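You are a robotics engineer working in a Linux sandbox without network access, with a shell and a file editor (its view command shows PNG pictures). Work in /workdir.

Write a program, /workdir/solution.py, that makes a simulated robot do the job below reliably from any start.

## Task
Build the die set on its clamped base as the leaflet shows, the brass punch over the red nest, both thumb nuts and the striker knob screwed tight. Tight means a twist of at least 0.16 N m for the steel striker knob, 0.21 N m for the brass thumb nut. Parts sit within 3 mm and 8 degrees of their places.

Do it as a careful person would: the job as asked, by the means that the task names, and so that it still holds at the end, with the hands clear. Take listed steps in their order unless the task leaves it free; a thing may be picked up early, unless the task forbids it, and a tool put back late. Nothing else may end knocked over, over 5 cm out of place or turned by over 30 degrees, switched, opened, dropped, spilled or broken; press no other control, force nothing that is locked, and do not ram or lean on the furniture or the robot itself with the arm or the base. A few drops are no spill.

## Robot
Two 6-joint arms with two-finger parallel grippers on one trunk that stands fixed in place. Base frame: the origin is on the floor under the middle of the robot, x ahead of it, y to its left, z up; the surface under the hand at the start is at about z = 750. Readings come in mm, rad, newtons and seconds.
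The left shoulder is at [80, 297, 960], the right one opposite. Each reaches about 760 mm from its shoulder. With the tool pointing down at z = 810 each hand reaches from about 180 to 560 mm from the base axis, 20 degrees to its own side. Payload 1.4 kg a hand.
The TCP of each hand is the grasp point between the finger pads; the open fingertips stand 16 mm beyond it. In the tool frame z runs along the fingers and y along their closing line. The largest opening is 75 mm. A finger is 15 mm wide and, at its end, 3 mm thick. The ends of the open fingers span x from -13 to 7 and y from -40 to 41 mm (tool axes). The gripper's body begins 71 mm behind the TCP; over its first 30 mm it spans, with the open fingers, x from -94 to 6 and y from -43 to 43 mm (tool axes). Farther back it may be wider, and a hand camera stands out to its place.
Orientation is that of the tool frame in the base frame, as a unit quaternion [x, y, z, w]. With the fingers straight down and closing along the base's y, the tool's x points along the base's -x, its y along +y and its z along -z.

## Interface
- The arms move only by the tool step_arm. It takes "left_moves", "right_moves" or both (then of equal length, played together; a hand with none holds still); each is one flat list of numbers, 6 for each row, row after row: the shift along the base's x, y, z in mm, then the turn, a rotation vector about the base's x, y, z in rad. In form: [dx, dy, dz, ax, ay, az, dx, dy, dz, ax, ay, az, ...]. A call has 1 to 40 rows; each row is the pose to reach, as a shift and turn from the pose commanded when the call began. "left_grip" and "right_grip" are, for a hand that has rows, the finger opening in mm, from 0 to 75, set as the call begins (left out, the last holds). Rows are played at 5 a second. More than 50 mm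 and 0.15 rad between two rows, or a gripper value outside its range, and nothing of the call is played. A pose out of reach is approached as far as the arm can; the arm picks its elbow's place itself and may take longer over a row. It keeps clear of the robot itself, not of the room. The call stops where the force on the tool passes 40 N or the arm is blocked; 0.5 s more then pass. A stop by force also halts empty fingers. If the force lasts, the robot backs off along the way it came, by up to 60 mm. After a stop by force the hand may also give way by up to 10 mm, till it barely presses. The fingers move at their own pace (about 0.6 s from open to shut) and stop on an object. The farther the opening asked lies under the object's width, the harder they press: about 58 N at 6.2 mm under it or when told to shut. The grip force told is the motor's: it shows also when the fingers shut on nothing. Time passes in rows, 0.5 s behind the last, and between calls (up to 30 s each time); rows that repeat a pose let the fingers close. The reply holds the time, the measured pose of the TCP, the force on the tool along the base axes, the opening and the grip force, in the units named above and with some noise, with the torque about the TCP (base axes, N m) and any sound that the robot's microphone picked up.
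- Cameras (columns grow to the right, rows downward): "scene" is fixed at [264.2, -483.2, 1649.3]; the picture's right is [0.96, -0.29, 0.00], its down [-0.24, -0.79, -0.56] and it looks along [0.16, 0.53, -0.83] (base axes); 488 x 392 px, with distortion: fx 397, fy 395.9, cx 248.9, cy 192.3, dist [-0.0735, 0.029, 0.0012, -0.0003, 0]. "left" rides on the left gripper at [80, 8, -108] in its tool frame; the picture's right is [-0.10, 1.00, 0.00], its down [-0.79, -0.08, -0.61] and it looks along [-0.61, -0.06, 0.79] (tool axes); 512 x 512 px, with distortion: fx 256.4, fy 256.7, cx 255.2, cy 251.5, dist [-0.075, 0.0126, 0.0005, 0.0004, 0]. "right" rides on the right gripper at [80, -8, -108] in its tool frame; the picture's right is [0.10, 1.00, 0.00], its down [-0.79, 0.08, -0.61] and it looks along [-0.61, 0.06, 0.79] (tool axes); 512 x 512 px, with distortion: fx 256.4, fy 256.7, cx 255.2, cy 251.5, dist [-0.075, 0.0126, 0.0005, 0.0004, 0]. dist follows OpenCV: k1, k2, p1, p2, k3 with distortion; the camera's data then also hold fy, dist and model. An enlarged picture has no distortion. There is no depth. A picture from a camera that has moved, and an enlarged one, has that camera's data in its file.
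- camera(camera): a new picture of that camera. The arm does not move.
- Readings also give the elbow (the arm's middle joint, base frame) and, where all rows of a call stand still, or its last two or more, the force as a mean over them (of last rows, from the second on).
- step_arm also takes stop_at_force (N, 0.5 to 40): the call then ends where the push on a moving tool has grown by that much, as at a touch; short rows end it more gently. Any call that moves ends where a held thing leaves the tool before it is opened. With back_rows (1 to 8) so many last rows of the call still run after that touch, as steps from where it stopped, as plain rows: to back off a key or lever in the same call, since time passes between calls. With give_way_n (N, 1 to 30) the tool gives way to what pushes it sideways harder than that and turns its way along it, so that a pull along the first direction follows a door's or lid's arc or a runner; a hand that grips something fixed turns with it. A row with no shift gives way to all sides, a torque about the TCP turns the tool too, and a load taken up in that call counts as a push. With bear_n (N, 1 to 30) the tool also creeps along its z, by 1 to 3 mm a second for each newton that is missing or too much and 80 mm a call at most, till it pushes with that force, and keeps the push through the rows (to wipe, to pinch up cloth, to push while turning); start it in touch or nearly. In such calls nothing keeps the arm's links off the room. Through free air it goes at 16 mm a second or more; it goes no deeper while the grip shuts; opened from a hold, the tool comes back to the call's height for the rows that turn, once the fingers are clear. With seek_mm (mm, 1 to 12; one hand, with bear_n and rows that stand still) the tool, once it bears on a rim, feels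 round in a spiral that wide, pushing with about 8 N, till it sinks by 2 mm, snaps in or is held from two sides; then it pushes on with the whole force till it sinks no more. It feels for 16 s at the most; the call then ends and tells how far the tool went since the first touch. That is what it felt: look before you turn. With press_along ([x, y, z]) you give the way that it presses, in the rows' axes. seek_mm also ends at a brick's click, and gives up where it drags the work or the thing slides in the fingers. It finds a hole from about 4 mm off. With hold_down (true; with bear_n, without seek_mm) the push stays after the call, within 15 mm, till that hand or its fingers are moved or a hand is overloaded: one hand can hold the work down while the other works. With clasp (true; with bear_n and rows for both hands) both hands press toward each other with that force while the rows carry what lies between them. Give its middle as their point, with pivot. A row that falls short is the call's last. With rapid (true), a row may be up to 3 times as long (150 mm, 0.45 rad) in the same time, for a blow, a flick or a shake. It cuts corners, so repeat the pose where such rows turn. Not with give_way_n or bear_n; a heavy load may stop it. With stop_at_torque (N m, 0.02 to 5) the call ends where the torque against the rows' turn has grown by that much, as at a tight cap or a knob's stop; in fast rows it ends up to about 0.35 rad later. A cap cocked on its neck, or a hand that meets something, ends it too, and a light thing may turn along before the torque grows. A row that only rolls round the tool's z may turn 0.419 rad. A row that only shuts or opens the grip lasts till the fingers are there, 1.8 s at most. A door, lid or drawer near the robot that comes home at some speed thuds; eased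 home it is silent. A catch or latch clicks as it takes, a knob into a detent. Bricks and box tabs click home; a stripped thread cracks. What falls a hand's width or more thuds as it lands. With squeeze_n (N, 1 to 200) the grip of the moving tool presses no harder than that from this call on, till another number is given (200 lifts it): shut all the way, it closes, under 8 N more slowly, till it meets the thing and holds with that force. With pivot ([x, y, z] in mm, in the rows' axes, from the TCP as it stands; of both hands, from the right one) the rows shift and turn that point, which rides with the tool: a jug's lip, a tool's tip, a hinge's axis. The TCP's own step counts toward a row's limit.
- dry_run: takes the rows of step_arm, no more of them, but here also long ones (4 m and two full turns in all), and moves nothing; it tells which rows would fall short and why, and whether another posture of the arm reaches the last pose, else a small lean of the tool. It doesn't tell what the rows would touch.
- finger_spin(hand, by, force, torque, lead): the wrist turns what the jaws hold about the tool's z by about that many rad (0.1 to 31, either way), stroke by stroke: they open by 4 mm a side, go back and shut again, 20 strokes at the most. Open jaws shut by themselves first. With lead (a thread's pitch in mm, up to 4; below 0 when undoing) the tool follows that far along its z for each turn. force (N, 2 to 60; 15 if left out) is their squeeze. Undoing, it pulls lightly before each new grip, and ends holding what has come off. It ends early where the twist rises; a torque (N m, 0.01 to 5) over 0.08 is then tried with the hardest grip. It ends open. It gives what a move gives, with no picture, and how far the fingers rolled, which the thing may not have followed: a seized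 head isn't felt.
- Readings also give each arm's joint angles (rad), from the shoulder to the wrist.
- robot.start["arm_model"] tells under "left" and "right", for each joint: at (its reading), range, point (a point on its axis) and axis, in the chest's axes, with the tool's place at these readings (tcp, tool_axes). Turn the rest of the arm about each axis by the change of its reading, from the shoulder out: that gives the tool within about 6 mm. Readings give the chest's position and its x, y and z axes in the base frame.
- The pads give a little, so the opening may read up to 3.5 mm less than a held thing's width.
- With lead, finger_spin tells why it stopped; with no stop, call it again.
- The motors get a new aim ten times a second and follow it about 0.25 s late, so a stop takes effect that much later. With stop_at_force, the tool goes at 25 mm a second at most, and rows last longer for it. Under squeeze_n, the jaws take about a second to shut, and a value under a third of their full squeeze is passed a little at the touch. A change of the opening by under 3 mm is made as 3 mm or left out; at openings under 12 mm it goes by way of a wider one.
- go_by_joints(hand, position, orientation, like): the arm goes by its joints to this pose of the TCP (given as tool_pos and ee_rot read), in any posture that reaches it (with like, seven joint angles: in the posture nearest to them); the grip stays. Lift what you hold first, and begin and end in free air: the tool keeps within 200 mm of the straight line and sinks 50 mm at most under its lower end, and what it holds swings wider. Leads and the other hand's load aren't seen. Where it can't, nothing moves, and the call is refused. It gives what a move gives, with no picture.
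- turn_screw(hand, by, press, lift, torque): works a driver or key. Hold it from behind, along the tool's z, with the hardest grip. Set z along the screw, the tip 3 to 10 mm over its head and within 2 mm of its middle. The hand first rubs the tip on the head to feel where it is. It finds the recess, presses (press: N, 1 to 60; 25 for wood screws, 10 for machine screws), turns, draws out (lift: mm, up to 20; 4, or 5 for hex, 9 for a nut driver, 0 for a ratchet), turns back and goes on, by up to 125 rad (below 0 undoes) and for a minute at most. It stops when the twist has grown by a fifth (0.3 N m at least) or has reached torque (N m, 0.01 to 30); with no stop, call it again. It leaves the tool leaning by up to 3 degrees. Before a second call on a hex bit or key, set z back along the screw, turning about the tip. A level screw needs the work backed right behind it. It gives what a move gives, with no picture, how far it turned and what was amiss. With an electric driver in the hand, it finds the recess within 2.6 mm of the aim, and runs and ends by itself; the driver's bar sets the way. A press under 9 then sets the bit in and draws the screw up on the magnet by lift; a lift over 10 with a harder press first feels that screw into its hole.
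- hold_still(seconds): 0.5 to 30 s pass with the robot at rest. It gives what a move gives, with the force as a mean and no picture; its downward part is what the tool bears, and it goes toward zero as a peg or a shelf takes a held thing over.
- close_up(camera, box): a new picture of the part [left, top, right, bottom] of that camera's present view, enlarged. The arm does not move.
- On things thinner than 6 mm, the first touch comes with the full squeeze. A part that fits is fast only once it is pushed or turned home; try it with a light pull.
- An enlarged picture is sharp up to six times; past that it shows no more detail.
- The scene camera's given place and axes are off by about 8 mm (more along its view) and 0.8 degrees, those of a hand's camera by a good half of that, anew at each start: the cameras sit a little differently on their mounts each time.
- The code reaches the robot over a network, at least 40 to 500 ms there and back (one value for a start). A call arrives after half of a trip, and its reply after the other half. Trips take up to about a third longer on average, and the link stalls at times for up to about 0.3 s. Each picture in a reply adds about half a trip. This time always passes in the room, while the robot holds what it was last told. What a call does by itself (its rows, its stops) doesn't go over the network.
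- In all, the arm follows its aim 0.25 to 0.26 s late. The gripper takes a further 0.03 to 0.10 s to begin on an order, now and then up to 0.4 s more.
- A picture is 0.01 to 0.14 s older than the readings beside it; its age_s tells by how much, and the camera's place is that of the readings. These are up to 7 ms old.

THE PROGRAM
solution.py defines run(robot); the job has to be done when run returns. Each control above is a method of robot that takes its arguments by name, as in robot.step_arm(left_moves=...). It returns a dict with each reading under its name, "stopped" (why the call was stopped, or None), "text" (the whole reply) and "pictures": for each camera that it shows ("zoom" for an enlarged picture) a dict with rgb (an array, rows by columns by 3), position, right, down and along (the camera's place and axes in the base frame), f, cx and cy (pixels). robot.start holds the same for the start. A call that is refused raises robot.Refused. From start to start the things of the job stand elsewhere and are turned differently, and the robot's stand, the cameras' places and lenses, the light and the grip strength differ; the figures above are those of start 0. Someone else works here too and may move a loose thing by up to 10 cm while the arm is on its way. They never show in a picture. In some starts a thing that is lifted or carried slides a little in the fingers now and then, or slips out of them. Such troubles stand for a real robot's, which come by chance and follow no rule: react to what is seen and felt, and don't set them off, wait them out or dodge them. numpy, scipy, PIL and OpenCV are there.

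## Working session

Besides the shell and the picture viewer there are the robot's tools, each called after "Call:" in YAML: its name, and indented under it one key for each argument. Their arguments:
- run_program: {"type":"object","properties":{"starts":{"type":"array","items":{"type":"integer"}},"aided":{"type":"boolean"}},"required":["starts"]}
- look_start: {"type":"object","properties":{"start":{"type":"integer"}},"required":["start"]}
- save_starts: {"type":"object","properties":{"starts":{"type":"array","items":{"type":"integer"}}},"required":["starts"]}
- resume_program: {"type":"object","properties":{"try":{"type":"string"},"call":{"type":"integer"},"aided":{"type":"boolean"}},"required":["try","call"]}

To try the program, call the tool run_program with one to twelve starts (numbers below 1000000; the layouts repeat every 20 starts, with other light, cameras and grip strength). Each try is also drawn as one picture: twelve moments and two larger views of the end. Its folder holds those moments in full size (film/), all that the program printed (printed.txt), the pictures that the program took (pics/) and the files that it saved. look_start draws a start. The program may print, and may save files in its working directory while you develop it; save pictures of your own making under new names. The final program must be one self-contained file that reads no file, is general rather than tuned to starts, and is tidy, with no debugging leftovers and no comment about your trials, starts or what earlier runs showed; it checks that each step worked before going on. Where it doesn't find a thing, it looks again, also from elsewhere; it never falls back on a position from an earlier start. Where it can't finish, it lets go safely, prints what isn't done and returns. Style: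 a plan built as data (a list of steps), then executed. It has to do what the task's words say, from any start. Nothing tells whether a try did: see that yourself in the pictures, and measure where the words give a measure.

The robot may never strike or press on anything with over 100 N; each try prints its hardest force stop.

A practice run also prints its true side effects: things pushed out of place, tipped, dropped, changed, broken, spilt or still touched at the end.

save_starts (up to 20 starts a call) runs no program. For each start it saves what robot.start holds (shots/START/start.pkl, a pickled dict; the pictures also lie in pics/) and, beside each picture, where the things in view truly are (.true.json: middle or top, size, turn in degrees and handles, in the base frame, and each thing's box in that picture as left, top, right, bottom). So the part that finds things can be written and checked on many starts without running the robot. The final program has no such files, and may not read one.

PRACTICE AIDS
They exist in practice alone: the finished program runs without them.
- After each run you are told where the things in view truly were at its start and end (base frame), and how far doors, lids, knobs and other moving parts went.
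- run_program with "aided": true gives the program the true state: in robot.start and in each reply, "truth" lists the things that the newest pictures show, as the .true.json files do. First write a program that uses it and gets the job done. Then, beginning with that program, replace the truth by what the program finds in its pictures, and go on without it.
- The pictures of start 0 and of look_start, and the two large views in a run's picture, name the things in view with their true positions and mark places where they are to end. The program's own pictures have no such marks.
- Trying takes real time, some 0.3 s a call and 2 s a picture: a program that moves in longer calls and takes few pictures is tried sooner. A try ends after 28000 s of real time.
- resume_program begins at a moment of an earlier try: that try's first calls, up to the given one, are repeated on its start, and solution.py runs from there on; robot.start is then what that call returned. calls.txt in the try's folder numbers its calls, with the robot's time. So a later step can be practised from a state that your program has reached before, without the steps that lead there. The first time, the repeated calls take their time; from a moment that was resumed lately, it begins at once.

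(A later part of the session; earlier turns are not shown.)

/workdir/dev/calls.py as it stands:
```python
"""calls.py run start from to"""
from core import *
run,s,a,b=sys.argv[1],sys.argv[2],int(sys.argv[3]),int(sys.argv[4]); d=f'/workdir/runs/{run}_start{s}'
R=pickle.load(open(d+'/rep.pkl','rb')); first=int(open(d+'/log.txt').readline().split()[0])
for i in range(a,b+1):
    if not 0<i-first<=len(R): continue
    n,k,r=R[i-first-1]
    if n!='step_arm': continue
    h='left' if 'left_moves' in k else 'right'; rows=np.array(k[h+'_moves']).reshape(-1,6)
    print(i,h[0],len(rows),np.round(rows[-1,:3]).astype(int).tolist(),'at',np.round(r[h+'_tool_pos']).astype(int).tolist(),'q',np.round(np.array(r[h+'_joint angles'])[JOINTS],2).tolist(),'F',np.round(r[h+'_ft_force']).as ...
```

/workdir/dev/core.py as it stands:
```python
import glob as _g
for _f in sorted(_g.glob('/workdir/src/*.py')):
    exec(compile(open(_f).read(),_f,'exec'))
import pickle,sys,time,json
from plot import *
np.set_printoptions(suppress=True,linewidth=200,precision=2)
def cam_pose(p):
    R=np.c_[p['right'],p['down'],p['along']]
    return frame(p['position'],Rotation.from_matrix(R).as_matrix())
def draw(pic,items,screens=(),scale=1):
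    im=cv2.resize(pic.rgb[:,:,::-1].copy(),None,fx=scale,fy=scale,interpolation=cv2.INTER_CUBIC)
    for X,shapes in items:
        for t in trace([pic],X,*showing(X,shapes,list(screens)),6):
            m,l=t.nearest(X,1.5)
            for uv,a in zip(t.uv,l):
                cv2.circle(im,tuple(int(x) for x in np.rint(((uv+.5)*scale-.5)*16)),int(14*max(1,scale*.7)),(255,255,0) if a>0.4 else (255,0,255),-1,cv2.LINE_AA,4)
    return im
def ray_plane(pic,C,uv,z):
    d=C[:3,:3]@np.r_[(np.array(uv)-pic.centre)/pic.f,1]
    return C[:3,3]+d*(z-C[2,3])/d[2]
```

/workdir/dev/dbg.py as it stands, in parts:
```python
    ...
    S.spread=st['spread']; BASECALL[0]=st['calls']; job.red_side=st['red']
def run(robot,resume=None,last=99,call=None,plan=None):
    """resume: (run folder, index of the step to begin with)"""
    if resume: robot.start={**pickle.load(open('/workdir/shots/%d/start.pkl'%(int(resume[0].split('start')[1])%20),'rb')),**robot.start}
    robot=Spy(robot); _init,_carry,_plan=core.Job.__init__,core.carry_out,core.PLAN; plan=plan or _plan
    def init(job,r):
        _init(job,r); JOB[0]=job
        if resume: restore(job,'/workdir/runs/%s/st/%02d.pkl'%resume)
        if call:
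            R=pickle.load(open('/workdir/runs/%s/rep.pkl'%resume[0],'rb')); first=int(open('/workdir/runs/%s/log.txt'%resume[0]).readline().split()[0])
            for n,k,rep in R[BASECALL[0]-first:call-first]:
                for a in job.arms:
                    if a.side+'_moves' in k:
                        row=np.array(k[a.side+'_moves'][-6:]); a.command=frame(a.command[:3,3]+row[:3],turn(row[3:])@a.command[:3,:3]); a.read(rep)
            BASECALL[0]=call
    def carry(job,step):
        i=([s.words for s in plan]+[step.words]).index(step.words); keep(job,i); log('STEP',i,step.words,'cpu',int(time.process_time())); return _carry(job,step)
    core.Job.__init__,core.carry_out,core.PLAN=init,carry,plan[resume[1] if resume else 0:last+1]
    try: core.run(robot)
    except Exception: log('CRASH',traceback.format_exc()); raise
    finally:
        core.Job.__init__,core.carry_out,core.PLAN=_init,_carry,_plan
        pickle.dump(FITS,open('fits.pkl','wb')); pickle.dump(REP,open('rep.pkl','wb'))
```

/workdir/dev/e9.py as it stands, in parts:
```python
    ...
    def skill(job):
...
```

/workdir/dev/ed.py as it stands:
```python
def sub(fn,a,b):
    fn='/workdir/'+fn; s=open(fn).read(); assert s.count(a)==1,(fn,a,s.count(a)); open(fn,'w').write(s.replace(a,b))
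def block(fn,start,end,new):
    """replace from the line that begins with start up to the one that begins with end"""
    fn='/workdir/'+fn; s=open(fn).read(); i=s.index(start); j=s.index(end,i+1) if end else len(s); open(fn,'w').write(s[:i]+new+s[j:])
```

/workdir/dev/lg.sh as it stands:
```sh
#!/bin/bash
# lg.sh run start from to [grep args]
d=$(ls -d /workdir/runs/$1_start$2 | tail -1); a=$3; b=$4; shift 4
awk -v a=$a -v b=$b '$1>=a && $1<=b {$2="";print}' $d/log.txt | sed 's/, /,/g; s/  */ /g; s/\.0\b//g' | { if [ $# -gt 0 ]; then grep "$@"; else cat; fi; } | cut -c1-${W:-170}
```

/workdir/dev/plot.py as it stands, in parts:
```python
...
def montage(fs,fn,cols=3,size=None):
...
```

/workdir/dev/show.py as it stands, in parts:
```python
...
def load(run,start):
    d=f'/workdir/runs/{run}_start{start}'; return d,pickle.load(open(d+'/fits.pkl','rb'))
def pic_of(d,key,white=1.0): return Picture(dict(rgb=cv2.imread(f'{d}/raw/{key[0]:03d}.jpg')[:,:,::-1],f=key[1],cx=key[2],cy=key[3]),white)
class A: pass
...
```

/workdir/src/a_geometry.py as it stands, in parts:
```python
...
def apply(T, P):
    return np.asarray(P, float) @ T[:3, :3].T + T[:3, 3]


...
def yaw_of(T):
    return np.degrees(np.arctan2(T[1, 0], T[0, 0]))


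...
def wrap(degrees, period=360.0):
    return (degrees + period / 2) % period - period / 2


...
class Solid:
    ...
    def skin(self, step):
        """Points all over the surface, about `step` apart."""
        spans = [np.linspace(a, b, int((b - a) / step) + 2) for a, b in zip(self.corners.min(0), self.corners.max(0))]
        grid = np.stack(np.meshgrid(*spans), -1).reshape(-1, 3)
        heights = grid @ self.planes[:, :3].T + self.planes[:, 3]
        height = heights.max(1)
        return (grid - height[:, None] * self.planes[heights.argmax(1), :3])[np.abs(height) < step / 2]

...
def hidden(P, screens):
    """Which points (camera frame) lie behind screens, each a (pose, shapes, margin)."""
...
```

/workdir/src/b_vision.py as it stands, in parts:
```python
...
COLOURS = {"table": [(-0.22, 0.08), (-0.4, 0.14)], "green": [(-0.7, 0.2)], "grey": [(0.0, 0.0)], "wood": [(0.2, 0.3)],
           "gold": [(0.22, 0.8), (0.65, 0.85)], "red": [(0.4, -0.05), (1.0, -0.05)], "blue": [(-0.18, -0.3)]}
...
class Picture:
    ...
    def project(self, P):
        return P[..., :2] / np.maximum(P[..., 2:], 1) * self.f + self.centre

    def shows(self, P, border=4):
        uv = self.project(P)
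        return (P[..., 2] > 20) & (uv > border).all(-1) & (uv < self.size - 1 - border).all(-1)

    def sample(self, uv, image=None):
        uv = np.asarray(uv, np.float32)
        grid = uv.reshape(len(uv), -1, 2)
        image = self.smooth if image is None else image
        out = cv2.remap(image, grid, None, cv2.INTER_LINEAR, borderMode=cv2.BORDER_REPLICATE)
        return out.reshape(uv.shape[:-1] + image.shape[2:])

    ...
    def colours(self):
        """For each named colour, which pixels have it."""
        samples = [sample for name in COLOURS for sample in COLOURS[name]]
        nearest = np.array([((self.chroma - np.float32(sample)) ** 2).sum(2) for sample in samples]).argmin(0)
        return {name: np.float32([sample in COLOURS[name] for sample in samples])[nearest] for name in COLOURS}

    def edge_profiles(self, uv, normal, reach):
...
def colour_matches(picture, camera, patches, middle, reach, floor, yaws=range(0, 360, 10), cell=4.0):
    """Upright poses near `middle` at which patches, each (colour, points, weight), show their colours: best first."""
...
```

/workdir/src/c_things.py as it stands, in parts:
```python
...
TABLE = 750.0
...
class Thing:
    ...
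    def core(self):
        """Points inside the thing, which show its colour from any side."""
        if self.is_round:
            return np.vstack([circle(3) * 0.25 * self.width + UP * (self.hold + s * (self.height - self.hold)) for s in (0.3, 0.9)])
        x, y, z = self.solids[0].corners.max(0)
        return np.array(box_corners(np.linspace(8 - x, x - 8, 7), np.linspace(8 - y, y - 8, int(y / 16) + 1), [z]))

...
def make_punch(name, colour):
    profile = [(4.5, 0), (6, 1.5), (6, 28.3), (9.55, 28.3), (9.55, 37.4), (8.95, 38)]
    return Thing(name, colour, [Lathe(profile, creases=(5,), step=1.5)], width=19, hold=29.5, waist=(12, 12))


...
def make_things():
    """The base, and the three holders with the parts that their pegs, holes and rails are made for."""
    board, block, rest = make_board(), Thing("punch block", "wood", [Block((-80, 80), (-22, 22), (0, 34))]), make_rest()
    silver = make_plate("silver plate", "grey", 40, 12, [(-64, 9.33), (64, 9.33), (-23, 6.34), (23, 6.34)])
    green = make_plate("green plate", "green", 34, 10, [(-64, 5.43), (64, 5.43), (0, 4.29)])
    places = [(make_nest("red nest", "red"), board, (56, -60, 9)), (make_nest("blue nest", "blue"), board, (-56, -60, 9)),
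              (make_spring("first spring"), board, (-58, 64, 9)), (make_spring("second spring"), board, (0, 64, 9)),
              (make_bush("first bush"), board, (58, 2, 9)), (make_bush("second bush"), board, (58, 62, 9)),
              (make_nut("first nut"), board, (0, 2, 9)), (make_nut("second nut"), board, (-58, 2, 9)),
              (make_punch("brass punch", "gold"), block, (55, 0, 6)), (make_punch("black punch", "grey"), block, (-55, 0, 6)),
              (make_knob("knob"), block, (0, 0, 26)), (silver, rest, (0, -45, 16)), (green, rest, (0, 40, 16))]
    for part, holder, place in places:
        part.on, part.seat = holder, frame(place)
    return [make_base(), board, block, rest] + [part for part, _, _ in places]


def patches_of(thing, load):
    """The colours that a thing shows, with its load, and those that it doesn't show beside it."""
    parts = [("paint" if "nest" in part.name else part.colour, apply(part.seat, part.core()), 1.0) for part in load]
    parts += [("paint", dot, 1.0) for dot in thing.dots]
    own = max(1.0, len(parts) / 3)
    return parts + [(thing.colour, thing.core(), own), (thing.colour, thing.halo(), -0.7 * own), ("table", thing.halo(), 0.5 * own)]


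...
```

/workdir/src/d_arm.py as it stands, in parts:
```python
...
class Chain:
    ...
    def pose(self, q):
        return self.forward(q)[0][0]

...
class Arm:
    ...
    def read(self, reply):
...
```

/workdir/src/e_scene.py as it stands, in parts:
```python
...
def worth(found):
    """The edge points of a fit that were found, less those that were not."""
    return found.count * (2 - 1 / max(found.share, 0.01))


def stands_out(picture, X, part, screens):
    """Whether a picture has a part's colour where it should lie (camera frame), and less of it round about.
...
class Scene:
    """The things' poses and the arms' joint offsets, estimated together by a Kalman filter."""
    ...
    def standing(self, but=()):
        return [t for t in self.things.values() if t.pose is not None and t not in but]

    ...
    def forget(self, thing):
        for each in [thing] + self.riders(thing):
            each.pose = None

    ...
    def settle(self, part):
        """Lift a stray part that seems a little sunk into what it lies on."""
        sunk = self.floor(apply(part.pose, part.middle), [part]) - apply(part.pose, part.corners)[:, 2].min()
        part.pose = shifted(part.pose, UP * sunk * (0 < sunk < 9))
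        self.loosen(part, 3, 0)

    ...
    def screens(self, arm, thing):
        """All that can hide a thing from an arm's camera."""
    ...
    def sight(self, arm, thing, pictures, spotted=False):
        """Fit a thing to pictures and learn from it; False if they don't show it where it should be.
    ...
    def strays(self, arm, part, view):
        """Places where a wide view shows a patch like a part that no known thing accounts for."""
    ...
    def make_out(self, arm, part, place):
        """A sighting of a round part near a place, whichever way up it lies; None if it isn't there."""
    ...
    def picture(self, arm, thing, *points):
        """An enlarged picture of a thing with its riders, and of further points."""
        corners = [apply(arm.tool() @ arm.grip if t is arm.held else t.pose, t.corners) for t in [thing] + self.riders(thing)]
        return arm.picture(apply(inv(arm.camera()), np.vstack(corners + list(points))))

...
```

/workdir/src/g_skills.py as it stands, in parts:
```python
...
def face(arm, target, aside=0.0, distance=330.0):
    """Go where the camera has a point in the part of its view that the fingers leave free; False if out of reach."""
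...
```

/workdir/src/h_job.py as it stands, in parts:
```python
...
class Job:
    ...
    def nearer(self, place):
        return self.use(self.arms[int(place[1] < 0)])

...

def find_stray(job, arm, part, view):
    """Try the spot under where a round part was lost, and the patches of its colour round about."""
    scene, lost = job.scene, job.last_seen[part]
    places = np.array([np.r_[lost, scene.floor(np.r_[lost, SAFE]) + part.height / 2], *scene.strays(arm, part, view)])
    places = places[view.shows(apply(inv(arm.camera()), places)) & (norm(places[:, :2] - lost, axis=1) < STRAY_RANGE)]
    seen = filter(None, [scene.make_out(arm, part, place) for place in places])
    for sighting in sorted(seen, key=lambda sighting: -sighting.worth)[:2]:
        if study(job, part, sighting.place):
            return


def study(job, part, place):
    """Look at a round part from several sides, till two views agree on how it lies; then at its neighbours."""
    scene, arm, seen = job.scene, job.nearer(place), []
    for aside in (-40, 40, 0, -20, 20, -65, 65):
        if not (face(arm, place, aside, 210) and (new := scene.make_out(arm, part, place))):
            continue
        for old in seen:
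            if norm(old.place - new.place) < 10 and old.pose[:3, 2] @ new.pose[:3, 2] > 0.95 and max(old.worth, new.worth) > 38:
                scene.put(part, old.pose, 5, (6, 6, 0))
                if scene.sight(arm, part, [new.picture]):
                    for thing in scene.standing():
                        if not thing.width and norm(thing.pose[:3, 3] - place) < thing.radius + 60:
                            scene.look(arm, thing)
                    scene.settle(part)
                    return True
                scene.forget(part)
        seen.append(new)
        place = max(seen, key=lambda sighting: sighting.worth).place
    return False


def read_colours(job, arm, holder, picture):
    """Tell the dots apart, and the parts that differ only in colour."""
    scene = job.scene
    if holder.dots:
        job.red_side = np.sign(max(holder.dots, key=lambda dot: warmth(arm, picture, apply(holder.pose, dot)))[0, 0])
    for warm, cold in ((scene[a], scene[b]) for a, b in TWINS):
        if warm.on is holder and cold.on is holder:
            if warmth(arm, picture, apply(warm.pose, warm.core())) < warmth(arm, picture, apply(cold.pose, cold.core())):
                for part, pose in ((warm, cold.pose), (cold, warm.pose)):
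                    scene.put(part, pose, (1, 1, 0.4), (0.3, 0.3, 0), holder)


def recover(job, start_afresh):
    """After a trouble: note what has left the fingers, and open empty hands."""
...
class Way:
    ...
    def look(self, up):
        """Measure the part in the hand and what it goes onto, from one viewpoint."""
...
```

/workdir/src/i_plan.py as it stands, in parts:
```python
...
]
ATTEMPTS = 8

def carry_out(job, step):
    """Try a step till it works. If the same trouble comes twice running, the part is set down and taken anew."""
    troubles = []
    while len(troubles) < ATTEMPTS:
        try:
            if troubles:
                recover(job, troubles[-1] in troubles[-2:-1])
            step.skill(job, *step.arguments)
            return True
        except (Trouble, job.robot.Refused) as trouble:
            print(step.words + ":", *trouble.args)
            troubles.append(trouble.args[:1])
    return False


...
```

```bash
cd /workdir/dev && cat > t42.py <<'E'
from show import *
import glob,collections
def scene_of(F):
    arm=A(); arm.side=F['side']; arm.q=F['q']; arm.mount=F['mount']; arm.width=F['width']; arm.grip=None; arm.held=None; arm.camera=lambda: F['camera']
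    S=Scene([arm],make_things())
    for t in S.things.values(): t.on=None
    for n,(p,on) in F['poses'].items(): S[n].pose=p; S[n].on=S.things.get(on)
    return S,arm
def cases():
    for d in sorted(glob.glob('/workdir/runs/02[5678]_*')):
        FS=pickle.load(open(d+'/fits.pkl','rb')); cnt=collections.Counter()
        for k,F in enumerate(FS):
            if F['by']=='strays':
                S,arm=scene_of(F); part=S[F['name']]
                tr=[np.array(t[0]) for t in F['truth'] if not any(norm(apply(o.pose,o.middle)-t[0])<15 for o in S.standing() if o.is_round) and t[0][2]>740]
                if not tr: continue
                key=(F['name'],tuple(tr[0])); cnt[key]+=1
                if cnt[key]>6: continue
                yield d,k,F,S,arm,part,tr[0]
if __name__=='__main__':
    res=collections.defaultdict(list)
    for d,k,F,S,arm,part,tr in cases():
        view=pic_of(d,F['pics'][0],F['white']); P=apply(inv(F['camera']),tr[None])
        if not view.shows(P)[0] or hidden(P,S.screens(arm,part))[0]: continue
        out=[p for p in S.strays(arm,part,view) if norm(p[:2]-tr[:2])<300]
        res[d[-11:],part.name,tuple(tr.astype(int).tolist())].append('%s%d'%('+' if any(norm(p-tr)<25 for p in out) else '-',len(out)))
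    for k,v in res.items(): print(*k,*v)
    print(view.size,view.f)
E
python3 t42.py
```

```text
/025_start0 first spring (444, 255, 779) +1
/025_start0 first bush (465, 149, 774) +1
/025_start0 second bush (519, 182, 774) +1
/025_start0 brass punch (546, -16, 758) -0 +1
/025_start2 blue nest (383, 289, 771) +2
/025_start2 first spring (481, 325, 789) +1
/025_start2 first spring (453, 360, 767) +1
/025_start2 first spring (330, -11, 760) +1
/025_start2 second bush (502, 216, 774) +1
/025_start2 second bush (550, 201, 761) +1
/025_start5 red nest (379, 232, 771) +2
/025_start5 blue nest (414, 314, 771) +1
/025_start5 blue nest (415, 273, 771) +2
/025_start5 first spring (441, 195, 769) +1
/025_start5 first bush (446, 221, 774) -1 -0
/025_start5 second bush (469, 234, 770) +1
/025_start5 second bush (344, -16, 761) -0 +1
/025_start5 second bush (350, -129, 761) +1
/025_start5 second bush (350, 9, 765) -0 -0 +1
026_start21 first spring (495, 303, 789) +1
026_start21 second bush (469, 191, 774) +1
026_start21 brass punch (641, 62, 758) +1
026_start23 first spring (464, 321, 789) +1
026_start23 second bush (523, 221, 774) +1
026_start23 first nut (467, 244, 766) +1
026_start23 knob (644, -15, 789) -0 -0 +1
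026_start26 first spring (471, 310, 789) +1
026_start26 first spring (472, 312, 789) +1
026_start26 second bush (487, 197, 774) +1
026_start26 brass punch (677, -134, 758) +1
026_start28 first spring (521, 276, 789) +1
026_start28 second bush (485, 166, 774) +1
026_start28 brass punch (596, -14, 758) +1
026_start29 first spring (542, 243, 769) +1
026_start29 second bush (521, 177, 774) +1
026_start29 second bush (526, 177, 774) +1
026_start29 first nut (498, 227, 766) +1
026_start29 knob (575, -99, 789) +1
026_start30 first spring (499, 292, 769) +1
027_start21 first spring (495, 303, 789) +1
027_start21 first bush (408, 208, 774) +1
027_start21 brass punch (549, -30, 769) +1
027_start26 first spring (488, 311, 789) +1
027_start26 first bush (438, 188, 774) +1
027_start26 brass punch (500, -114, 758) +1
027_start26 black punch (597, -34, 803) -1
027_start26 second nut (402, 218, 766) +1
027_start26 knob (599, -83, 797) +1
027_start28 first spring (521, 276, 789) +1
027_start28 first bush (485, 166, 774) -1
027_start28 brass punch (572, -77, 758) +1
027_start28 black punch (599, 51, 803) +1
027_start28 second nut (459, 293, 766) +1
027_start28 knob (632, 0, 797) -0 +1
027_start30 first spring (541, 304, 789) +1
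027_start30 first bush (395, 224, 774) +1
027_start30 first bush (392, 224, 774) +1
027_start30 brass punch (646, -75, 803) +1
027_start30 black punch (594, 33, 803) +1
027_start30 second nut (477, 317, 766) +1
027_start30 knob (690, -36, 764) -0
027_start31 first spring (555, 308, 789) -1
027_start31 brass punch (590, -77, 803) +1
027_start31 black punch (656, 25, 803) -0 -0 -0 -0 -0
/028_start0 first spring (469, 287, 789) -1
/028_start0 first bush (477, 219, 774) +1
/028_start0 first bush (476, 219, 774) +1
/028_start0 brass punch (571, -21, 758) +1
/028_start0 brass punch (354, -3, 758) +1
/028_start0 black punch (592, 106, 803) -2
/028_start0 second nut (412, 261, 766) +1
/028_start0 knob (615, 46, 789) -0
028_start21 first spring (495, 303, 789) +1
028_start21 first bush (410, 205, 774) +1
028_start21 brass punch (567, -24, 803) +1
028_start21 black punch (654, 78, 758) -0 -0 -0 -0 -0 -0
028_start30 first spring (501, 290, 769) +1
028_start30 first spring (343, 2, 760) +1
028_start30 first bush (462, 194, 774) +1
028_start30 first bush (464, 183, 774) +1
028_start30 brass punch (622, -88, 758) +1
028_start30 black punch (601, 28, 803) +1
028_start30 first nut (415, 260, 766) +1
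028_start30 second nut (477, 317, 766) +1
028_start30 knob (687, -20, 763) -0
028_start31 first spring (511, 298, 769) +1 +1 +1 +1 +1 +1
[512 512] 228.3
```

```bash
cd /workdir/dev && cat > t43.py <<'E'
from t42 import *
ims=[]
for d,k,F,S,arm,part,tr in cases():
    if part.colour!='grey' or not (tr[0]>650): continue
    view=pic_of(d,F['pics'][0],F['white']); P=apply(inv(F['camera']),tr[None])
    if not view.shows(P)[0]: continue
    u,v=view.project(P)[0].astype(int); m=np.uint8(view.colours['grey']*255)
    a=np.pad(view.rgb[:,:,::-1],((50,50),(50,50),(0,0)))[v:v+100,u:u+100]; b=np.dstack([np.pad(m,50)[v:v+100,u:u+100]]*3)
    ims+= [a[::-1,::-1].copy(),b[::-1,::-1].copy()]
print(len(ims)); montage(ims[:48],'/workdir/tmp/m.png',8,190)
E
python3 t43.py
```

```text
48
```

View /workdir/tmp/m.png

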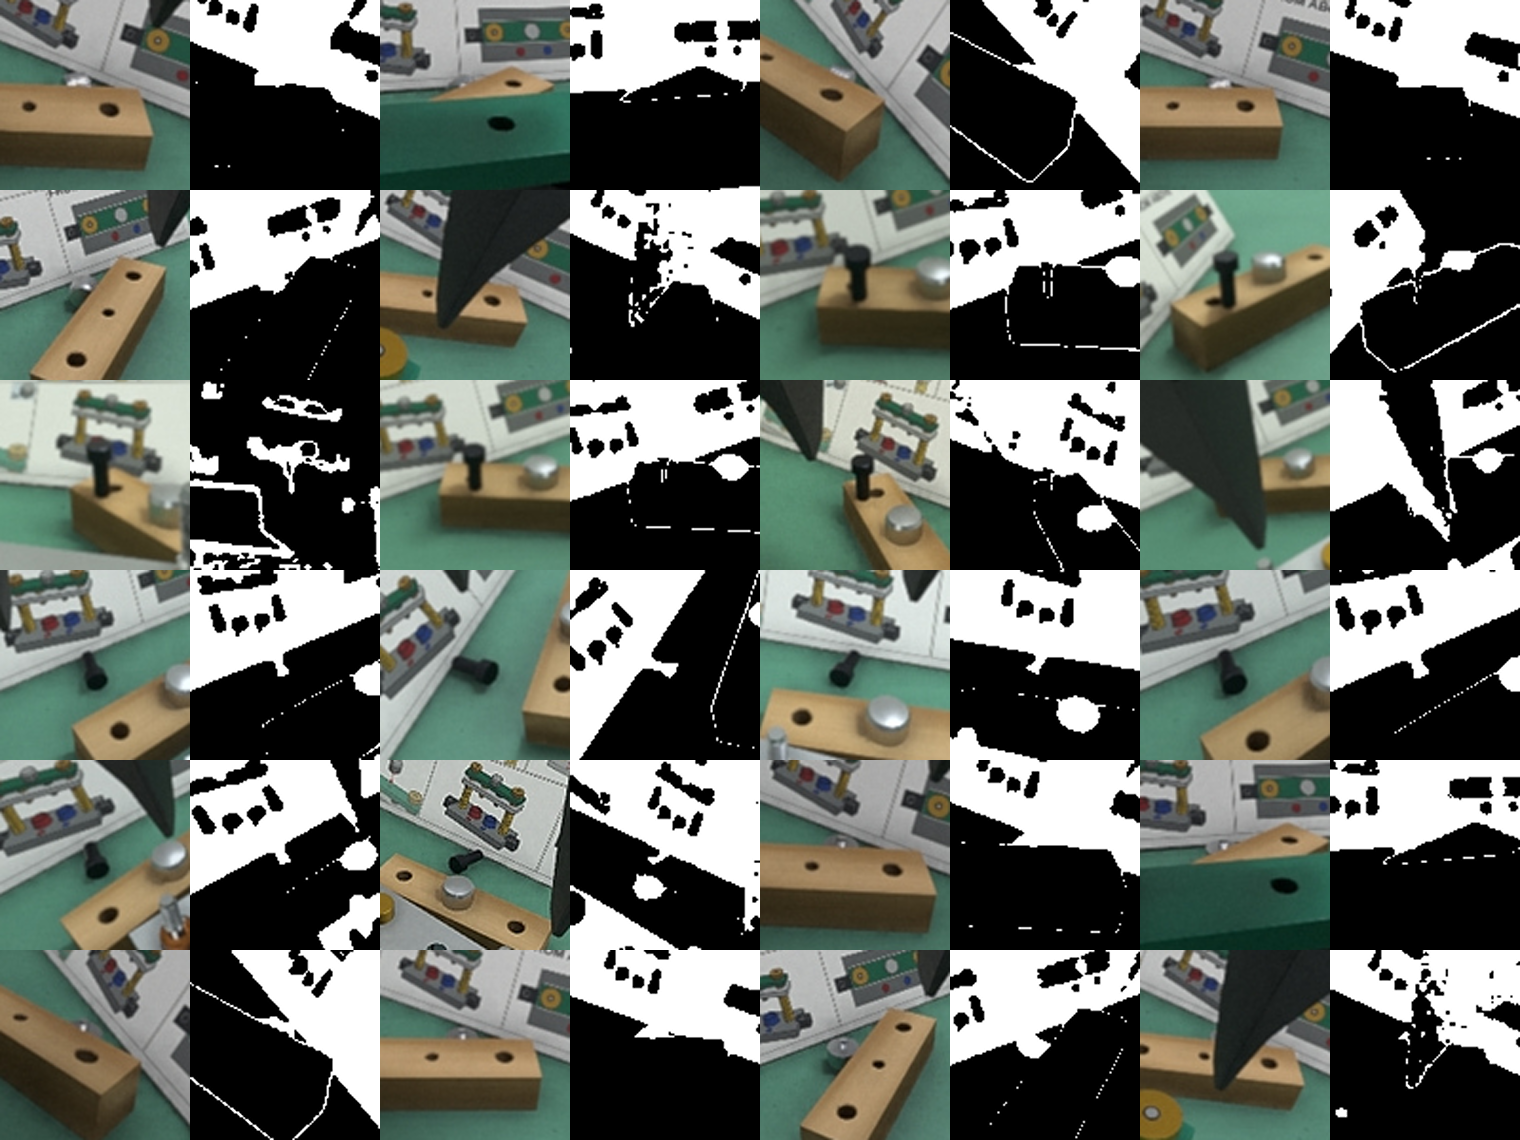

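```bash
cd /workdir/dev && cat > t44.py <<'E'
from t42 import *
for d in sorted(glob.glob('/workdir/runs/02[245678]_*')):
    try: FS=pickle.load(open(d+'/fits.pkl','rb'))
    except Exception: continue
    T={t.name:t for t in make_things()}; rows=[]
    for k,F in enumerate(FS):
        if F['name']=='black punch' and F['by'] in('sight','see_held') and F['share']>.55 and len(rows)<3:
            part=T[F['name']]; pic=pic_of(d,F['pics'][-1],F.get('white',1.0))
            if not pic.shows(apply(F['X'],part.core())).all(): continue
            V=np.float32(pic.rgb).max(2); v=pic.sample(pic.project(apply(F['X'],part.middle+.7*(part.skin[part.skin[:,2]>27]-part.middle))),V)
            tab=V[pic.colours['table']>0]
            rows.append('%s punch %d/%d/%d tab %s med %d'%(F['side'][0],*np.percentile(v,[20,50,75]),np.percentile(tab,[10,50]).astype(int).tolist() if len(tab)>500 else '-',np.median(V)))
    if rows: print(d[-11:],' | '.join(rows))
E
python3 t44.py | cut -c1-200; grep -l "spot(" *.py
```

```text
022_start61 l punch 35/48/61 tab [142, 167] med 165 | l punch 24/29/42 tab [156, 169] med 108 | l punch 26/29/40 tab [30, 166] med 140
022_start62 l punch 32/66/77 tab [131, 141] med 147 | l punch 23/26/48 tab [124, 132] med 109 | l punch 21/24/35 tab [22, 121] med 120
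022_start65 l punch 25/32/46 tab [100, 125] med 125 | l punch 18/20/24 tab [43, 111] med 86 | l punch 22/24/25 tab [23, 45] med 127
022_start66 r punch 23/27/37 tab [89, 122] med 127 | r punch 14/16/19 tab [54, 110] med 96 | r punch 18/21/23 tab [19, 98] med 99
022_start67 l punch 26/31/39 tab [127, 135] med 133 | l punch 15/17/26 tab [113, 121] med 86 | l punch 18/20/23 tab [28, 137] med 129
022_start68 l punch 22/27/39 tab [105, 121] med 123 | l punch 14/16/19 tab [29, 100] med 80 | l punch 20/23/25 tab [22, 54] med 130
022_start69 r punch 30/34/39 tab [99, 129] med 138 | r punch 21/24/30 tab [94, 123] med 112 | r punch 19/22/25 tab [27, 115] med 112
022_start70 l punch 24/30/45 tab [110, 120] med 125 | l punch 18/20/22 tab [103, 117] med 99 | l punch 23/25/28 tab [26, 135] med 137
022_start71 l punch 18/22/27 tab [44, 68] med 66 | l punch 14/18/47 tab [21, 65] med 52 | l punch 19/20/24 tab [19, 21] med 116
022_start73 l punch 33/38/49 tab [128, 146] med 147 | l punch 22/26/29 tab [93, 145] med 105 | l punch 22/25/28 tab [23, 137] med 135
022_start74 l punch 22/33/45 tab [102, 118] med 120 | l punch 14/16/36 tab [91, 115] med 86 | l punch 18/21/23 tab [20, 120] med 114
026_start23 l punch 22/27/34 tab [83, 109] med 109 | l punch 17/19/21 tab [34, 109] med 84 | l punch 18/21/23 tab [19, 35] med 116
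026_start29 r punch 33/36/43 tab [124, 159] med 152 | r punch 18/22/29 tab [74, 143] med 101 | r punch 26/28/33 tab [37, 159] med 145
027_start26 r punch 22/23/30 tab [79, 110] med 113 | r punch 12/14/15 tab [72, 100] med 86 | r punch 20/23/24 tab [84, 118] med 114
027_start28 l punch 33/38/56 tab [119, 144] med 147 | l punch 25/27/28 tab [42, 125] med 112 | l punch 20/22/24 tab [22, 92] med 128
027_start30 l punch 19/22/28 tab [73, 112] med 114 | l punch 12/15/18 tab [69, 113] med 67 | l punch 19/21/24 tab [21, 123] med 127
027_start31 l punch 21/25/29 tab [52, 101] med 69 | l punch 17/24/65 tab [21, 68] med 53 | l punch 20/24/29 tab [21, 23] med 158
/028_start0 l punch 35/42/53 tab [69, 158] med 157 | l punch 22/24/30 tab [57, 67] med 89 | l punch 27/30/31 tab [29, 141] med 157
028_start21 l punch 29/36/51 tab [135, 148] med 145 | l punch 16/18/27 tab [52, 126] med 83 | l punch 18/21/22 tab [20, 124] med 120
028_start30 l punch 19/25/34 tab [108, 116] med 118 | l punch 14/16/18 tab [42, 116] med 72 | l punch 17/19/21 tab [18, 105] med 116
safe1.py
```

```bash
cd /workdir && python3 - <<'E'
import sys; sys.path.insert(0,'dev')
from ed import *
sub('src/b_vision.py','''        """For each named colour, which pixels have it."""
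''','''        """For each named colour, which pixels have it. Black is what is far darker than most of the picture."""
''')
sub('src/b_vision.py','''        return {name: np.float32([sample in COLOURS[name] for sample in samples])[nearest] for name in COLOURS}
''','''        masks = {name: np.float32([sample in COLOURS[name] for sample in samples])[nearest] for name in COLOURS}
        level = self.smooth.max(2)
        return dict(masks, black=np.float32(level < 0.64 * np.percentile(level, 70)))
''')
sub('src/c_things.py','make_punch("black punch", "grey")','make_punch("black punch", "black")')
E
cd dev; python3 t42.py | grep -E "black|knob"; cat > t45.py <<'E'
from t42 import *
import re
keys=set()
for d in sorted(glob.glob('/workdir/runs/02[25678]_*')):
    FS=pickle.load(open(d+'/fits.pkl','rb'))
    for F in FS:
        if F['by']=='strays': keys.add(tuple(np.round(F['pics'][0][1:],0)))
    for F in FS:
        if F['name']=='punch block' and F['share']>.52:
            # the wide view before
            k=F['pics'][0][0]; used={p[0] for G in FS for p in G['pics']}
            while k in used: k-=1
            view=pic_of(d,(k,228.3,255.5,255.5),F['white']); T=make_things(); blk=T[2]; load=[t for t in T if t.on is blk]; P=F['camera']@F['X']; out=[]
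            for c in ('grey','black'):
                load[1].colour=c
                out.append(['%.2f%s'%(s,'*' if norm((p-P)[:2,3])<25 and abs(wrap(yaw_of(p)-yaw_of(P),180))<20 else '') for s,p in colour_matches(view,F['camera'],patches_of(blk,load),P[:2,3],220,TABLE)])
            print(d[-11:],*out); break
print(keys)
E
python3 t45.py
```

```text
026_start23 knob (644, -15, 789) -0 -0 +1
026_start29 knob (575, -99, 789) +1
027_start26 black punch (597, -34, 803) +6
027_start26 knob (599, -83, 797) +1
027_start28 black punch (599, 51, 803) +6
027_start28 knob (632, 0, 797) -0 +1
027_start30 black punch (594, 33, 803) +5
027_start30 knob (690, -36, 764) -0
027_start31 black punch (656, 25, 803) -1 -0 -3 -1 +4
/028_start0 black punch (592, 106, 803) -2
/028_start0 knob (615, 46, 789) -0
028_start21 black punch (654, 78, 758) +4 +3 +5 +4 +6 +4
028_start30 black punch (601, 28, 803) +5
028_start30 knob (687, -20, 763) -0
022_start61 ['0.76', '0.71', '0.62'] ['0.74', '0.65', '0.60*']
022_start62 ['0.70', '0.67', '0.65*'] ['0.72*', '0.67', '0.65']
022_start64 ['0.81*', '0.75', '0.73'] ['0.83*', '0.73', '0.55']
022_start65 ['0.75*', '0.74', '0.73'] ['0.76*', '0.73', '0.69']
022_start66 ['0.73*', '0.61', '0.61'] ['0.76*', '0.65', '0.59']
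022_start67 ['0.80*', '0.73', '0.72'] ['0.80*', '0.73', '0.72']
022_start68 ['0.75*', '0.73', '0.71'] ['0.77*', '0.74', '0.58']
022_start69 ['0.72', '0.71', '0.69*'] ['0.72', '0.70*', '0.67']
022_start70 ['0.74*', '0.74', '0.72'] ['0.78*', '0.73', '0.65']
022_start71 ['0.69', '0.67', '0.64'] ['0.83*', '0.60', '0.57']
022_start73 ['0.76*', '0.73', '0.66'] ['0.80*', '0.73', '0.60']
022_start74 ['0.57', '0.55', '0.55'] ['0.57', '0.55', '0.55']
/025_start0 ['0.78*', '0.72', '0.71'] ['0.82*', '0.71', '0.58']
/025_start2 ['0.59*', '0.56', '0.55'] ['0.59*', '0.56', '0.54']
/025_start5 ['0.73', '0.72*', '0.71'] ['0.76*', '0.72', '0.60']
/025_start8 ['0.74', '0.73', '0.73*'] ['0.76*', '0.74', '0.59']
026_start21 ['0.76', '0.76*', '0.72'] ['0.76*', '0.74', '0.72']
026_start23 ['0.73*', '0.73', '0.62'] ['0.74*', '0.72', '0.60']
026_start26 ['0.76*', '0.61', '0.60'] ['0.79*', '0.71', '0.55']
026_start28 ['0.74', '0.71*', '0.70'] ['0.74', '0.72*', '0.58']
026_start29 ['0.69*', '0.69', '0.55'] ['0.71*', '0.55', '0.55']
026_start30 ['0.74', '0.73', '0.73'] ['0.80*', '0.76', '0.72']
027_start21 ['0.76', '0.75*', '0.72'] ['0.76*', '0.75', '0.71']
027_start26 ['0.75*', '0.61', '0.60'] ['0.77*', '0.72', '0.55']
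027_start28 ['0.73', '0.71', '0.68*'] ['0.75', '0.72*', '0.57']
027_start30 ['0.74', '0.73', '0.73'] ['0.80*', '0.76', '0.73']
027_start31 ['0.86*', '0.70', '0.61'] ['0.79*', '0.63', '0.60']
/028_start0 ['0.78*', '0.73', '0.70'] ['0.81*', '0.71', '0.59']
028_start21 ['0.76', '0.75*', '0.71'] ['0.75*', '0.74', '0.71']
028_start30 ['0.74', '0.74', '0.72'] ['0.80*', '0.75', '0.73']
028_start31 ['0.85*', '0.67', '0.60'] ['0.80*', '0.64', '0.60']
{(np.float64(228.0), np.float64(256.0), np.float64(252.0))}
```

```bash
cd /workdir/dev && cat > t46.py <<'E'
from t42 import *
import re
res=collections.defaultdict(list)
for d in sorted(glob.glob('/workdir/runs/02[5678]_*')):
    FS=pickle.load(open(d+'/fits.pkl','rb')); n=0
    for k,F in enumerate(FS):
        if F['by']=='make_out' and F['name']=='black punch' and F['share']>.55 and F['count']>14:
            S,arm=scene_of(F); part=S[F['name']]; mid=apply(F['camera']@F['X'],part.middle); true=any(norm(mid-np.array(t[0]))<22 for t in F['truth'])
            pic=pic_of(d,F['pics'][0],F['white']); r=[]
            for c in ('grey','black'):
                part.colour=c; r.append(int(stands_out(pic,F['X'],part,S.screens(arm,part))))
            res[d[-11:],true].append('%d%d/%d'%(*r,worth(Fit(0,0,F['share'],F['count']))))
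for k,v in res.items(): print(*k,*v[:30])
E
python3 t46.py
```

```text
027_start26 True 11/68 01/71 11/68 11/69
027_start28 True 11/80 11/88 11/70
027_start30 True 11/83 11/91 11/73
027_start31 False 00/8 00/10 00/10 00/14 00/11 00/10 00/13 00/17 00/19 00/13 00/18 00/17 00/18 00/12 00/7 00/17 00/12 00/20 00/9 00/9 00/12 00/10 00/14 00/12 00/15 00/17 00/17 00/7 00/18 00/16
/028_start0 True 11/71 11/68 11/88 11/70
/028_start0 False 10/12
028_start21 False 01/5 01/7 01/13 00/13 01/6 01/29 00/13 00/9 01/5 01/5 01/28 00/12 01/4 01/15 00/14 00/14 01/11 00/13 00/14 00/7 01/29 00/14 01/12 01/13 00/23 00/17
028_start30 True 11/87 11/85 01/89 11/77 11/81
```

```bash
cd /workdir && python3 - <<'E'
import sys; sys.path.insert(0,'dev')
from ed import *
s=open('src/h_job.py').read()
a=s.index('def study('); b=s.index('def read_colours')
s=s[:a]+'''def study(job, part, place):
    """Look at a round part from several sides, till views agree on how it lies; then at its neighbours."""
    scene, arm, seen = job.scene, job.nearer(place), []
    for aside in (-40, 40, 0, -20, 20, -65, 65):
        if not (face(arm, place, aside, 210) and (new := scene.make_out(arm, part, place))):
            continue
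        alike = [old for old in seen if norm(old.place - new.place) < 10 and old.pose[:3, 2] @ new.pose[:3, 2] > 0.95]
        if alike and norm([sighting.worth for sighting in alike + [new]]) > 46:
            scene.put(part, alike[0].pose, 5, (6, 6, 0))
            if scene.sight(arm, part, [new.picture]):
                for thing in scene.standing():
                    if not thing.width and norm(thing.pose[:3, 3] - place) < thing.radius + 60:
                        scene.look(arm, thing)
                scene.settle(part)
                return True
            scene.forget(part)
        seen = best_first(seen + [new])
        place = seen[0].place
    return False


'''+s[b:]
s=s.replace('''    seen = filter(None, [scene.make_out(arm, part, place) for place in places])
    for sighting in sorted(seen, key=lambda sighting: -sighting.worth)[:2]:
''','''    for sighting in best_first(scene.make_out(arm, part, place) for place in places)[:2]:
''')
s=s.replace('''def find_stray(''','''def best_first(sightings):
    return sorted(filter(None, sightings), key=lambda sighting: -sighting.worth)


def find_stray(''')
open('src/h_job.py','w').write(s)
sub('src/i_plan.py','''    while len(troubles) < ATTEMPTS:
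''','''    while len(troubles) < ATTEMPTS and troubles[-SAME_TROUBLES:] != (troubles[-1:] or [None]) * SAME_TROUBLES:
''')
s=open('src/i_plan.py').read()
a=s.index('ATTEMPTS = 8'); b=s.index('def run(')
s=s[:a]+'''ATTEMPTS = 9


def carry_out(job, step):
    """Try a step till it works. If the same trouble comes twice running, the part is set down and taken anew;
    if it comes four times running, the step is given up."""
    last, repeats = None, 0
    for _ in range(ATTEMPTS):
        try:
            if repeats:
                recover(job, repeats > 1)
            step.skill(job, *step.arguments)
            return True
        except (Trouble, job.robot.Refused) as trouble:
            print(step.words + ":", *trouble.args)
            last, repeats = trouble.args[:1], 1 + repeats * (trouble.args[:1] == last)
            if repeats == 4:
                break
    return False


'''+s[b:]
open('src/i_plan.py','w').write(s)
E
cat > solution.py <<'E'
import os, sys
os.environ['OMP_NUM_THREADS']=os.environ['OPENBLAS_NUM_THREADS']='1'
sys.path.insert(0,'/workdir/dev')
import dbg
def run(robot): dbg.run(robot,resume=('028_start21',10),last=10,call=416)
E
python3 dev/calls.py 028 21 412 418
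```

```text
413 l 10 [-7, 3, 72] at [563, 96, 911] q [0.37, 0.89, 0.85, 0.95, 1.48, -0.19] F [0, 0, -4] w 17.2 
414 l 1 [0, 0, 0] at [564, 95, 914] q [0.37, 0.89, 0.84, 0.96, 1.48, -0.19] F [-3, 1, -3] w 25.2 
415 l 1 [0, 0, 0] at [564, 95, 916] q [0.37, 0.89, 0.83, 0.97, 1.48, -0.19] F [-4, 1, 0] w 0.0 
416 l 3 [1, 0, 4] at [565, 96, 918] q [0.37, 0.89, 0.83, 0.97, 1.48, -0.18] F [3, -1, -1] w 0.0 
417 l 1 [0, 0, 0] at [564, 96, 918] q [0.37, 0.89, 0.83, 0.97, 1.48, -0.18] F [10, -4, 2] w 12.0 
418 l 9 [-53, 21, 40] at [513, 116, 958] q [0.38, 0.86, 0.68, 1.32, 1.56, -0.0] F [-3, 2, -2] w 75.0 
```

```bash
cd /workdir && sed -i 's/call=416/call=417/' solution.py && ls runs | tail -5
```

```text
027_start31
028_start0
028_start21
028_start30
028_start31
```

Call:
resume_program:
  try: "028_start21"
  call: 417
  aided: true

```text
start 21: the program ran to its end; ended at 1102 s after 114 calls; force stops 0; side effects: none; picture: runs/029_start21/film.png
truly, at the start (base frame, mm): silver punch plate middle [442.0, -250.0, 772.0], turned -105.0 degrees; green backing plate middle [524.0, -272.0, 771.0], turned -105.0 degrees; red nest middle [349.0, 220.0, 771.0], turned -103.0 degrees; yellow die spring middle [495.0, 304.0, 789.0], turned -103.0 degrees; bronze bush middle [468.0, 191.0, 774.0], turned -103.0 degrees; brass punch middle [585.0, -16.0, 775.0], turned -83.0 degrees; blue nest middle [374.0, 329.0, 771.0], turned -103.0 degrees; yellow die spring middle [482.0, 247.0, 789.0], turned -103.0 degrees; bronze bush middle [409.0, 204.0, 774.0], turned -103.0 degrees; black punch middle [572.0, 93.0, 775.0], turned -83.0 degrees; steel striker knob middle [579.0, 38.0, 789.0], turned -83.0 degrees; brass thumb nut middle [435.0,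 317.0, 766.0], turned -103.0 degrees; brass thumb nut middle [422.0, 261.0, 766.0], turned -103.0 degrees; plate rest middle [486.0, -262.0, 758.0], turned -105.0 degrees; wooden peg board middle [420.0, 261.0, 763.0], turned -103.0 degrees; steel weight middle [460.0, 434.0, 759.0], turned -90.0 degrees
truly, at the end (base frame, mm): silver punch plate middle [485.0, 10.0, 842.0], turned -90.0 degrees; green backing plate middle [524.0, -272.0, 771.0], turned -105.0 degrees; red nest middle [484.0, 33.0, 772.0], turned -102.0 degrees; yellow die spring middle [484.0, 74.0, 798.0], turned 123.0 degrees; bronze bush middle [484.0, -54.0, 843.0], turned -150.0 degrees; brass punch middle [485.0, 33.0, 839.0], turned -88.0 degrees; blue nest middle [484.0, -13.0, 772.0], turned 150.0 degrees; yellow die spring middle [484.0, -55.0, 798.0], turned -149.0 degrees; bronze bush middle [484.0, 74.0, 843.0], turned -177.0 degrees; black punch middle [485.0, -12.0, 839.0], turned 166.0 degrees; steel striker knob middle [579.0, 38.0, 789.0], turned -83.0 degrees; brass thumb nut middle [435.0, 317.0, 766.0], turned -103.0 degrees; brass thumb nut middle [422.0, 261.0, 766.0], turned -103.0 degrees; wooden peg board middle [420.0, 261.0, 763.0], turned -103.0 degrees; steel weight middle [460.0, 434.0, 759.0], turned -90.0 degrees; plate rest middle [486.0, -262.0, 758.0], turned -105.0 degrees
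```

```bash
cd /workdir; W=150 dev/lg.sh 029 21 417 540 -E "PRINT|grip|True|strays|picked|meeting|handed|set down|measured|TRUTH"; sed -i "s/028_start21',10),last=10,call=417/028_start31',4),last=4,call=125/" solution.py
```

```text
417 grip black punch left head -32 tilt 25 bank 0 in part 25
422 PRINT black punch over the blue nest: the black punch isn't where it was
425 strays#2 black punch [[545,73,776],[639,83,760],[519,-210,762]] r 2 [([654,78,758],121,82)]
428 out#5 l black punch True at [639,83,760] -> [653,80,752] axis [-0.98,0.16,0.14] 0.75/62 axis [0.16,-0.22,-0.96] 0.54/6 r 5
430 out#6 l black punch True at [653,80,752] -> [651,80,754] axis [-0.98,0.16,0.14] 0.77/65 axis [-0.62,-0.53,-0.58] 0.55/9 r 6
434 out#7 l black punch True at [651,80,754] -> [651,83,755] axis [-0.98,0.16,0.14] 0.73/54 r 7
436 grip black punch left head -23 tilt 39 bank 0 in part 317
445 picked 10.4 off [1.9,1.2,-5.3] [-0.1,-18.9,0]
449 down 8 True miss [0.5,-0.3,8.3] F [0.6,0.9,2.5]
450 down 4 True miss [-0.9,-0.6,4] F [0.6,0,6.4]
451 down 1 True miss [-0.5,-1.1,3.5] F [-1,0.6,7.8]
453 TRUTH black punch [343,5,758] 25 82
454 set down [341.1,-2.8,802]
454 PRINT black punch over the blue nest: the black punch had to be moved into the open
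457 strays#16 black punch [[338,17,763],[464,108,782],[537,108,775],[464,42,795],[470,5,780],[460,-82,774],[526,-203,762]] r 13 [([343,5,758],25,82)]
458 out#17 l black punch True at [340,0,769] -> [342,5,756] axis [0,0.99,0.13] 0.80/70 axis [0.18,0.79,-0.59] 0.68/33 r 14
459 out#18 l black punch True at [338,17,763] -> [341,6,756] axis [0,0.99,0.13] 0.81/72 axis [0.18,0.79,-0.58] 0.70/36 r 15
460 out#19 l black punch True at [464,108,782] -> [462,108,768] axis [0.48,0.48,-0.74] 0.55/7 axis [0.01,-1,-0.01] 0.48/-3 r 16
461 out#20 l black punch True at [537,108,775] -> [536,88,777] axis [-0.02,1,0.02] 0.57/8 axis [-0.73,-0.08,-0.68] 0.45/-8 r 17
462 out#21 l black punch True at [464,42,795] -> [473,37,797] axis [0.64,0.05,-0.77] 0.56/4 axis [0.76,0.01,0.65] 0.48/-3 r 18
464 out#23 l black punch True at [460,-82,774] -> [466,-80,767] axis [0.55,-0.02,-0.84] 0.71/16 axis [0.47,0.52,-0.72] 0.74/14 r 20
465 out#24 l black punch True at [526,-203,762] -> [528,-199,767] axis [0.34,-0.82,-0.47] 0.61/12 axis [0.67,-0.29,-0.68] 0.64/1 r 21
467 out#25 l black punch True at [341,6,756] -> [342,5,758] axis [-0,0.99,0.12] 0.85/82 axis [0.03,0.5,-0.86] 0.58/14 r 22
469 out#26 l black punch True at [342,5,758] -> [343,7,758] axis [-0,0.99,0.13] 0.89/84 r 23
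470 grip black punch left head -86 tilt 17 bank 1 in part 260
480 picked 10.6 off [-0.9,0.1,-0.4] [0.3,0.3,0]
480 meeting: giver left [-0.1,-0.8,-0.6] taker [0.5,0.8,-0.4] head -180 tilt 20 bank 0
498 handed 17.2 head -179 tilt 19 bank 0
510 down 26.5 True miss [-1.8,2.7,27.8] F [-8.8,-5.7,0.8]
511 down 24 True miss [-2.5,2.1,26.4] F [4.6,4.3,4.7]
520 down 26.5 True miss [-0.9,-0.6,25.9] F [3.7,1.5,1.3]
521 down 24 True miss [0.1,1.2,24.4] F [-8.5,-6.2,-0.3]
522 down 20 True miss [-1.9,0.3,22.2] F [2.1,1.4,1.1]
523 down 2.5 True miss [-0.5,0.3,2] F [7.8,7,0]
524 down -1 True miss [-0.1,0.8,-1.2] F [-8.8,-5.1,0.9]
525 down -3 True miss [-0.5,0.6,-1.7] F [5.4,4.2,8.5]
526 TRUTH black punch [485,-12,839] 166 0
529 measured black punch [-0.3,0.3,0.1] [([485,-12,839],166,0)]
531 PRINT The die set is built.
```

Call:
resume_program:
  try: "028_start31"
  call: 125
  aided: true

```text
start 31: the program ran to its end; ended at 632 s after 124 calls; force stops 0; side effects: none; picture: runs/030_start31/film.png
truly, at the start (base frame, mm): silver punch plate middle [406.0, -270.0, 772.0], turned -88.0 degrees; green backing plate middle [491.0, -268.0, 771.0], turned -88.0 degrees; red nest middle [407.0, 229.0, 771.0], turned -105.0 degrees; yellow die spring middle [556.0, 307.0, 789.0], turned -105.0 degrees; bronze bush middle [524.0, 196.0, 774.0], turned -105.0 degrees; brass punch middle [605.0, -70.0, 775.0], turned -125.0 degrees; blue nest middle [435.0, 337.0, 771.0], turned -105.0 degrees; yellow die spring middle [541.0, 251.0, 789.0], turned -105.0 degrees; bronze bush middle [466.0, 211.0, 774.0], turned -105.0 degrees; black punch middle [668.0, 20.0, 775.0], turned -125.0 degrees; steel striker knob middle [637.0, -25.0, 789.0], turned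 -125.0 degrees; brass thumb nut middle [496.0, 323.0, 766.0], turned -105.0 degrees; brass thumb nut middle [481.0, 267.0, 766.0], turned -105.0 degrees; plate rest middle [451.0, -269.0, 758.0], turned -88.0 degrees; wooden peg board middle [479.0, 268.0, 763.0], turned -105.0 degrees; steel weight middle [460.0, 434.0, 759.0], turned -90.0 degrees
truly, at the end (base frame, mm): silver punch plate middle [406.0, -270.0, 772.0], turned -88.0 degrees; green backing plate middle [491.0, -268.0, 771.0], turned -88.0 degrees; red nest middle [484.0, 33.0, 772.0], turned -11.0 degrees; yellow die spring middle [484.0, 74.0, 798.0], turned -20.0 degrees; bronze bush middle [524.0, 196.0, 774.0], turned -105.0 degrees; brass punch middle [605.0, -70.0, 775.0], turned -125.0 degrees; blue nest middle [484.0, -13.0, 772.0], turned -120.0 degrees; yellow die spring middle [541.0, 251.0, 789.0], turned -105.0 degrees; bronze bush middle [466.0, 211.0, 774.0], turned -105.0 degrees; black punch middle [668.0, 20.0, 775.0], turned -125.0 degrees; steel striker knob middle [637.0, -25.0, 789.0], turned -125.0 degrees; brass thumb nut middle [495.0, 324.0, 766.0], turned -105.0 degrees; brass thumb nut middle [481.0, 266.0, 766.0], turned -107.0 degrees; plate rest middle [451.0, -269.0, 758.0], turned -88.0 degrees; steel weight middle [460.0, 434.0, 759.0], turned -90.0 degrees; wooden peg board middle [479.0, 268.0, 763.0], turned -105.0 degrees
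```

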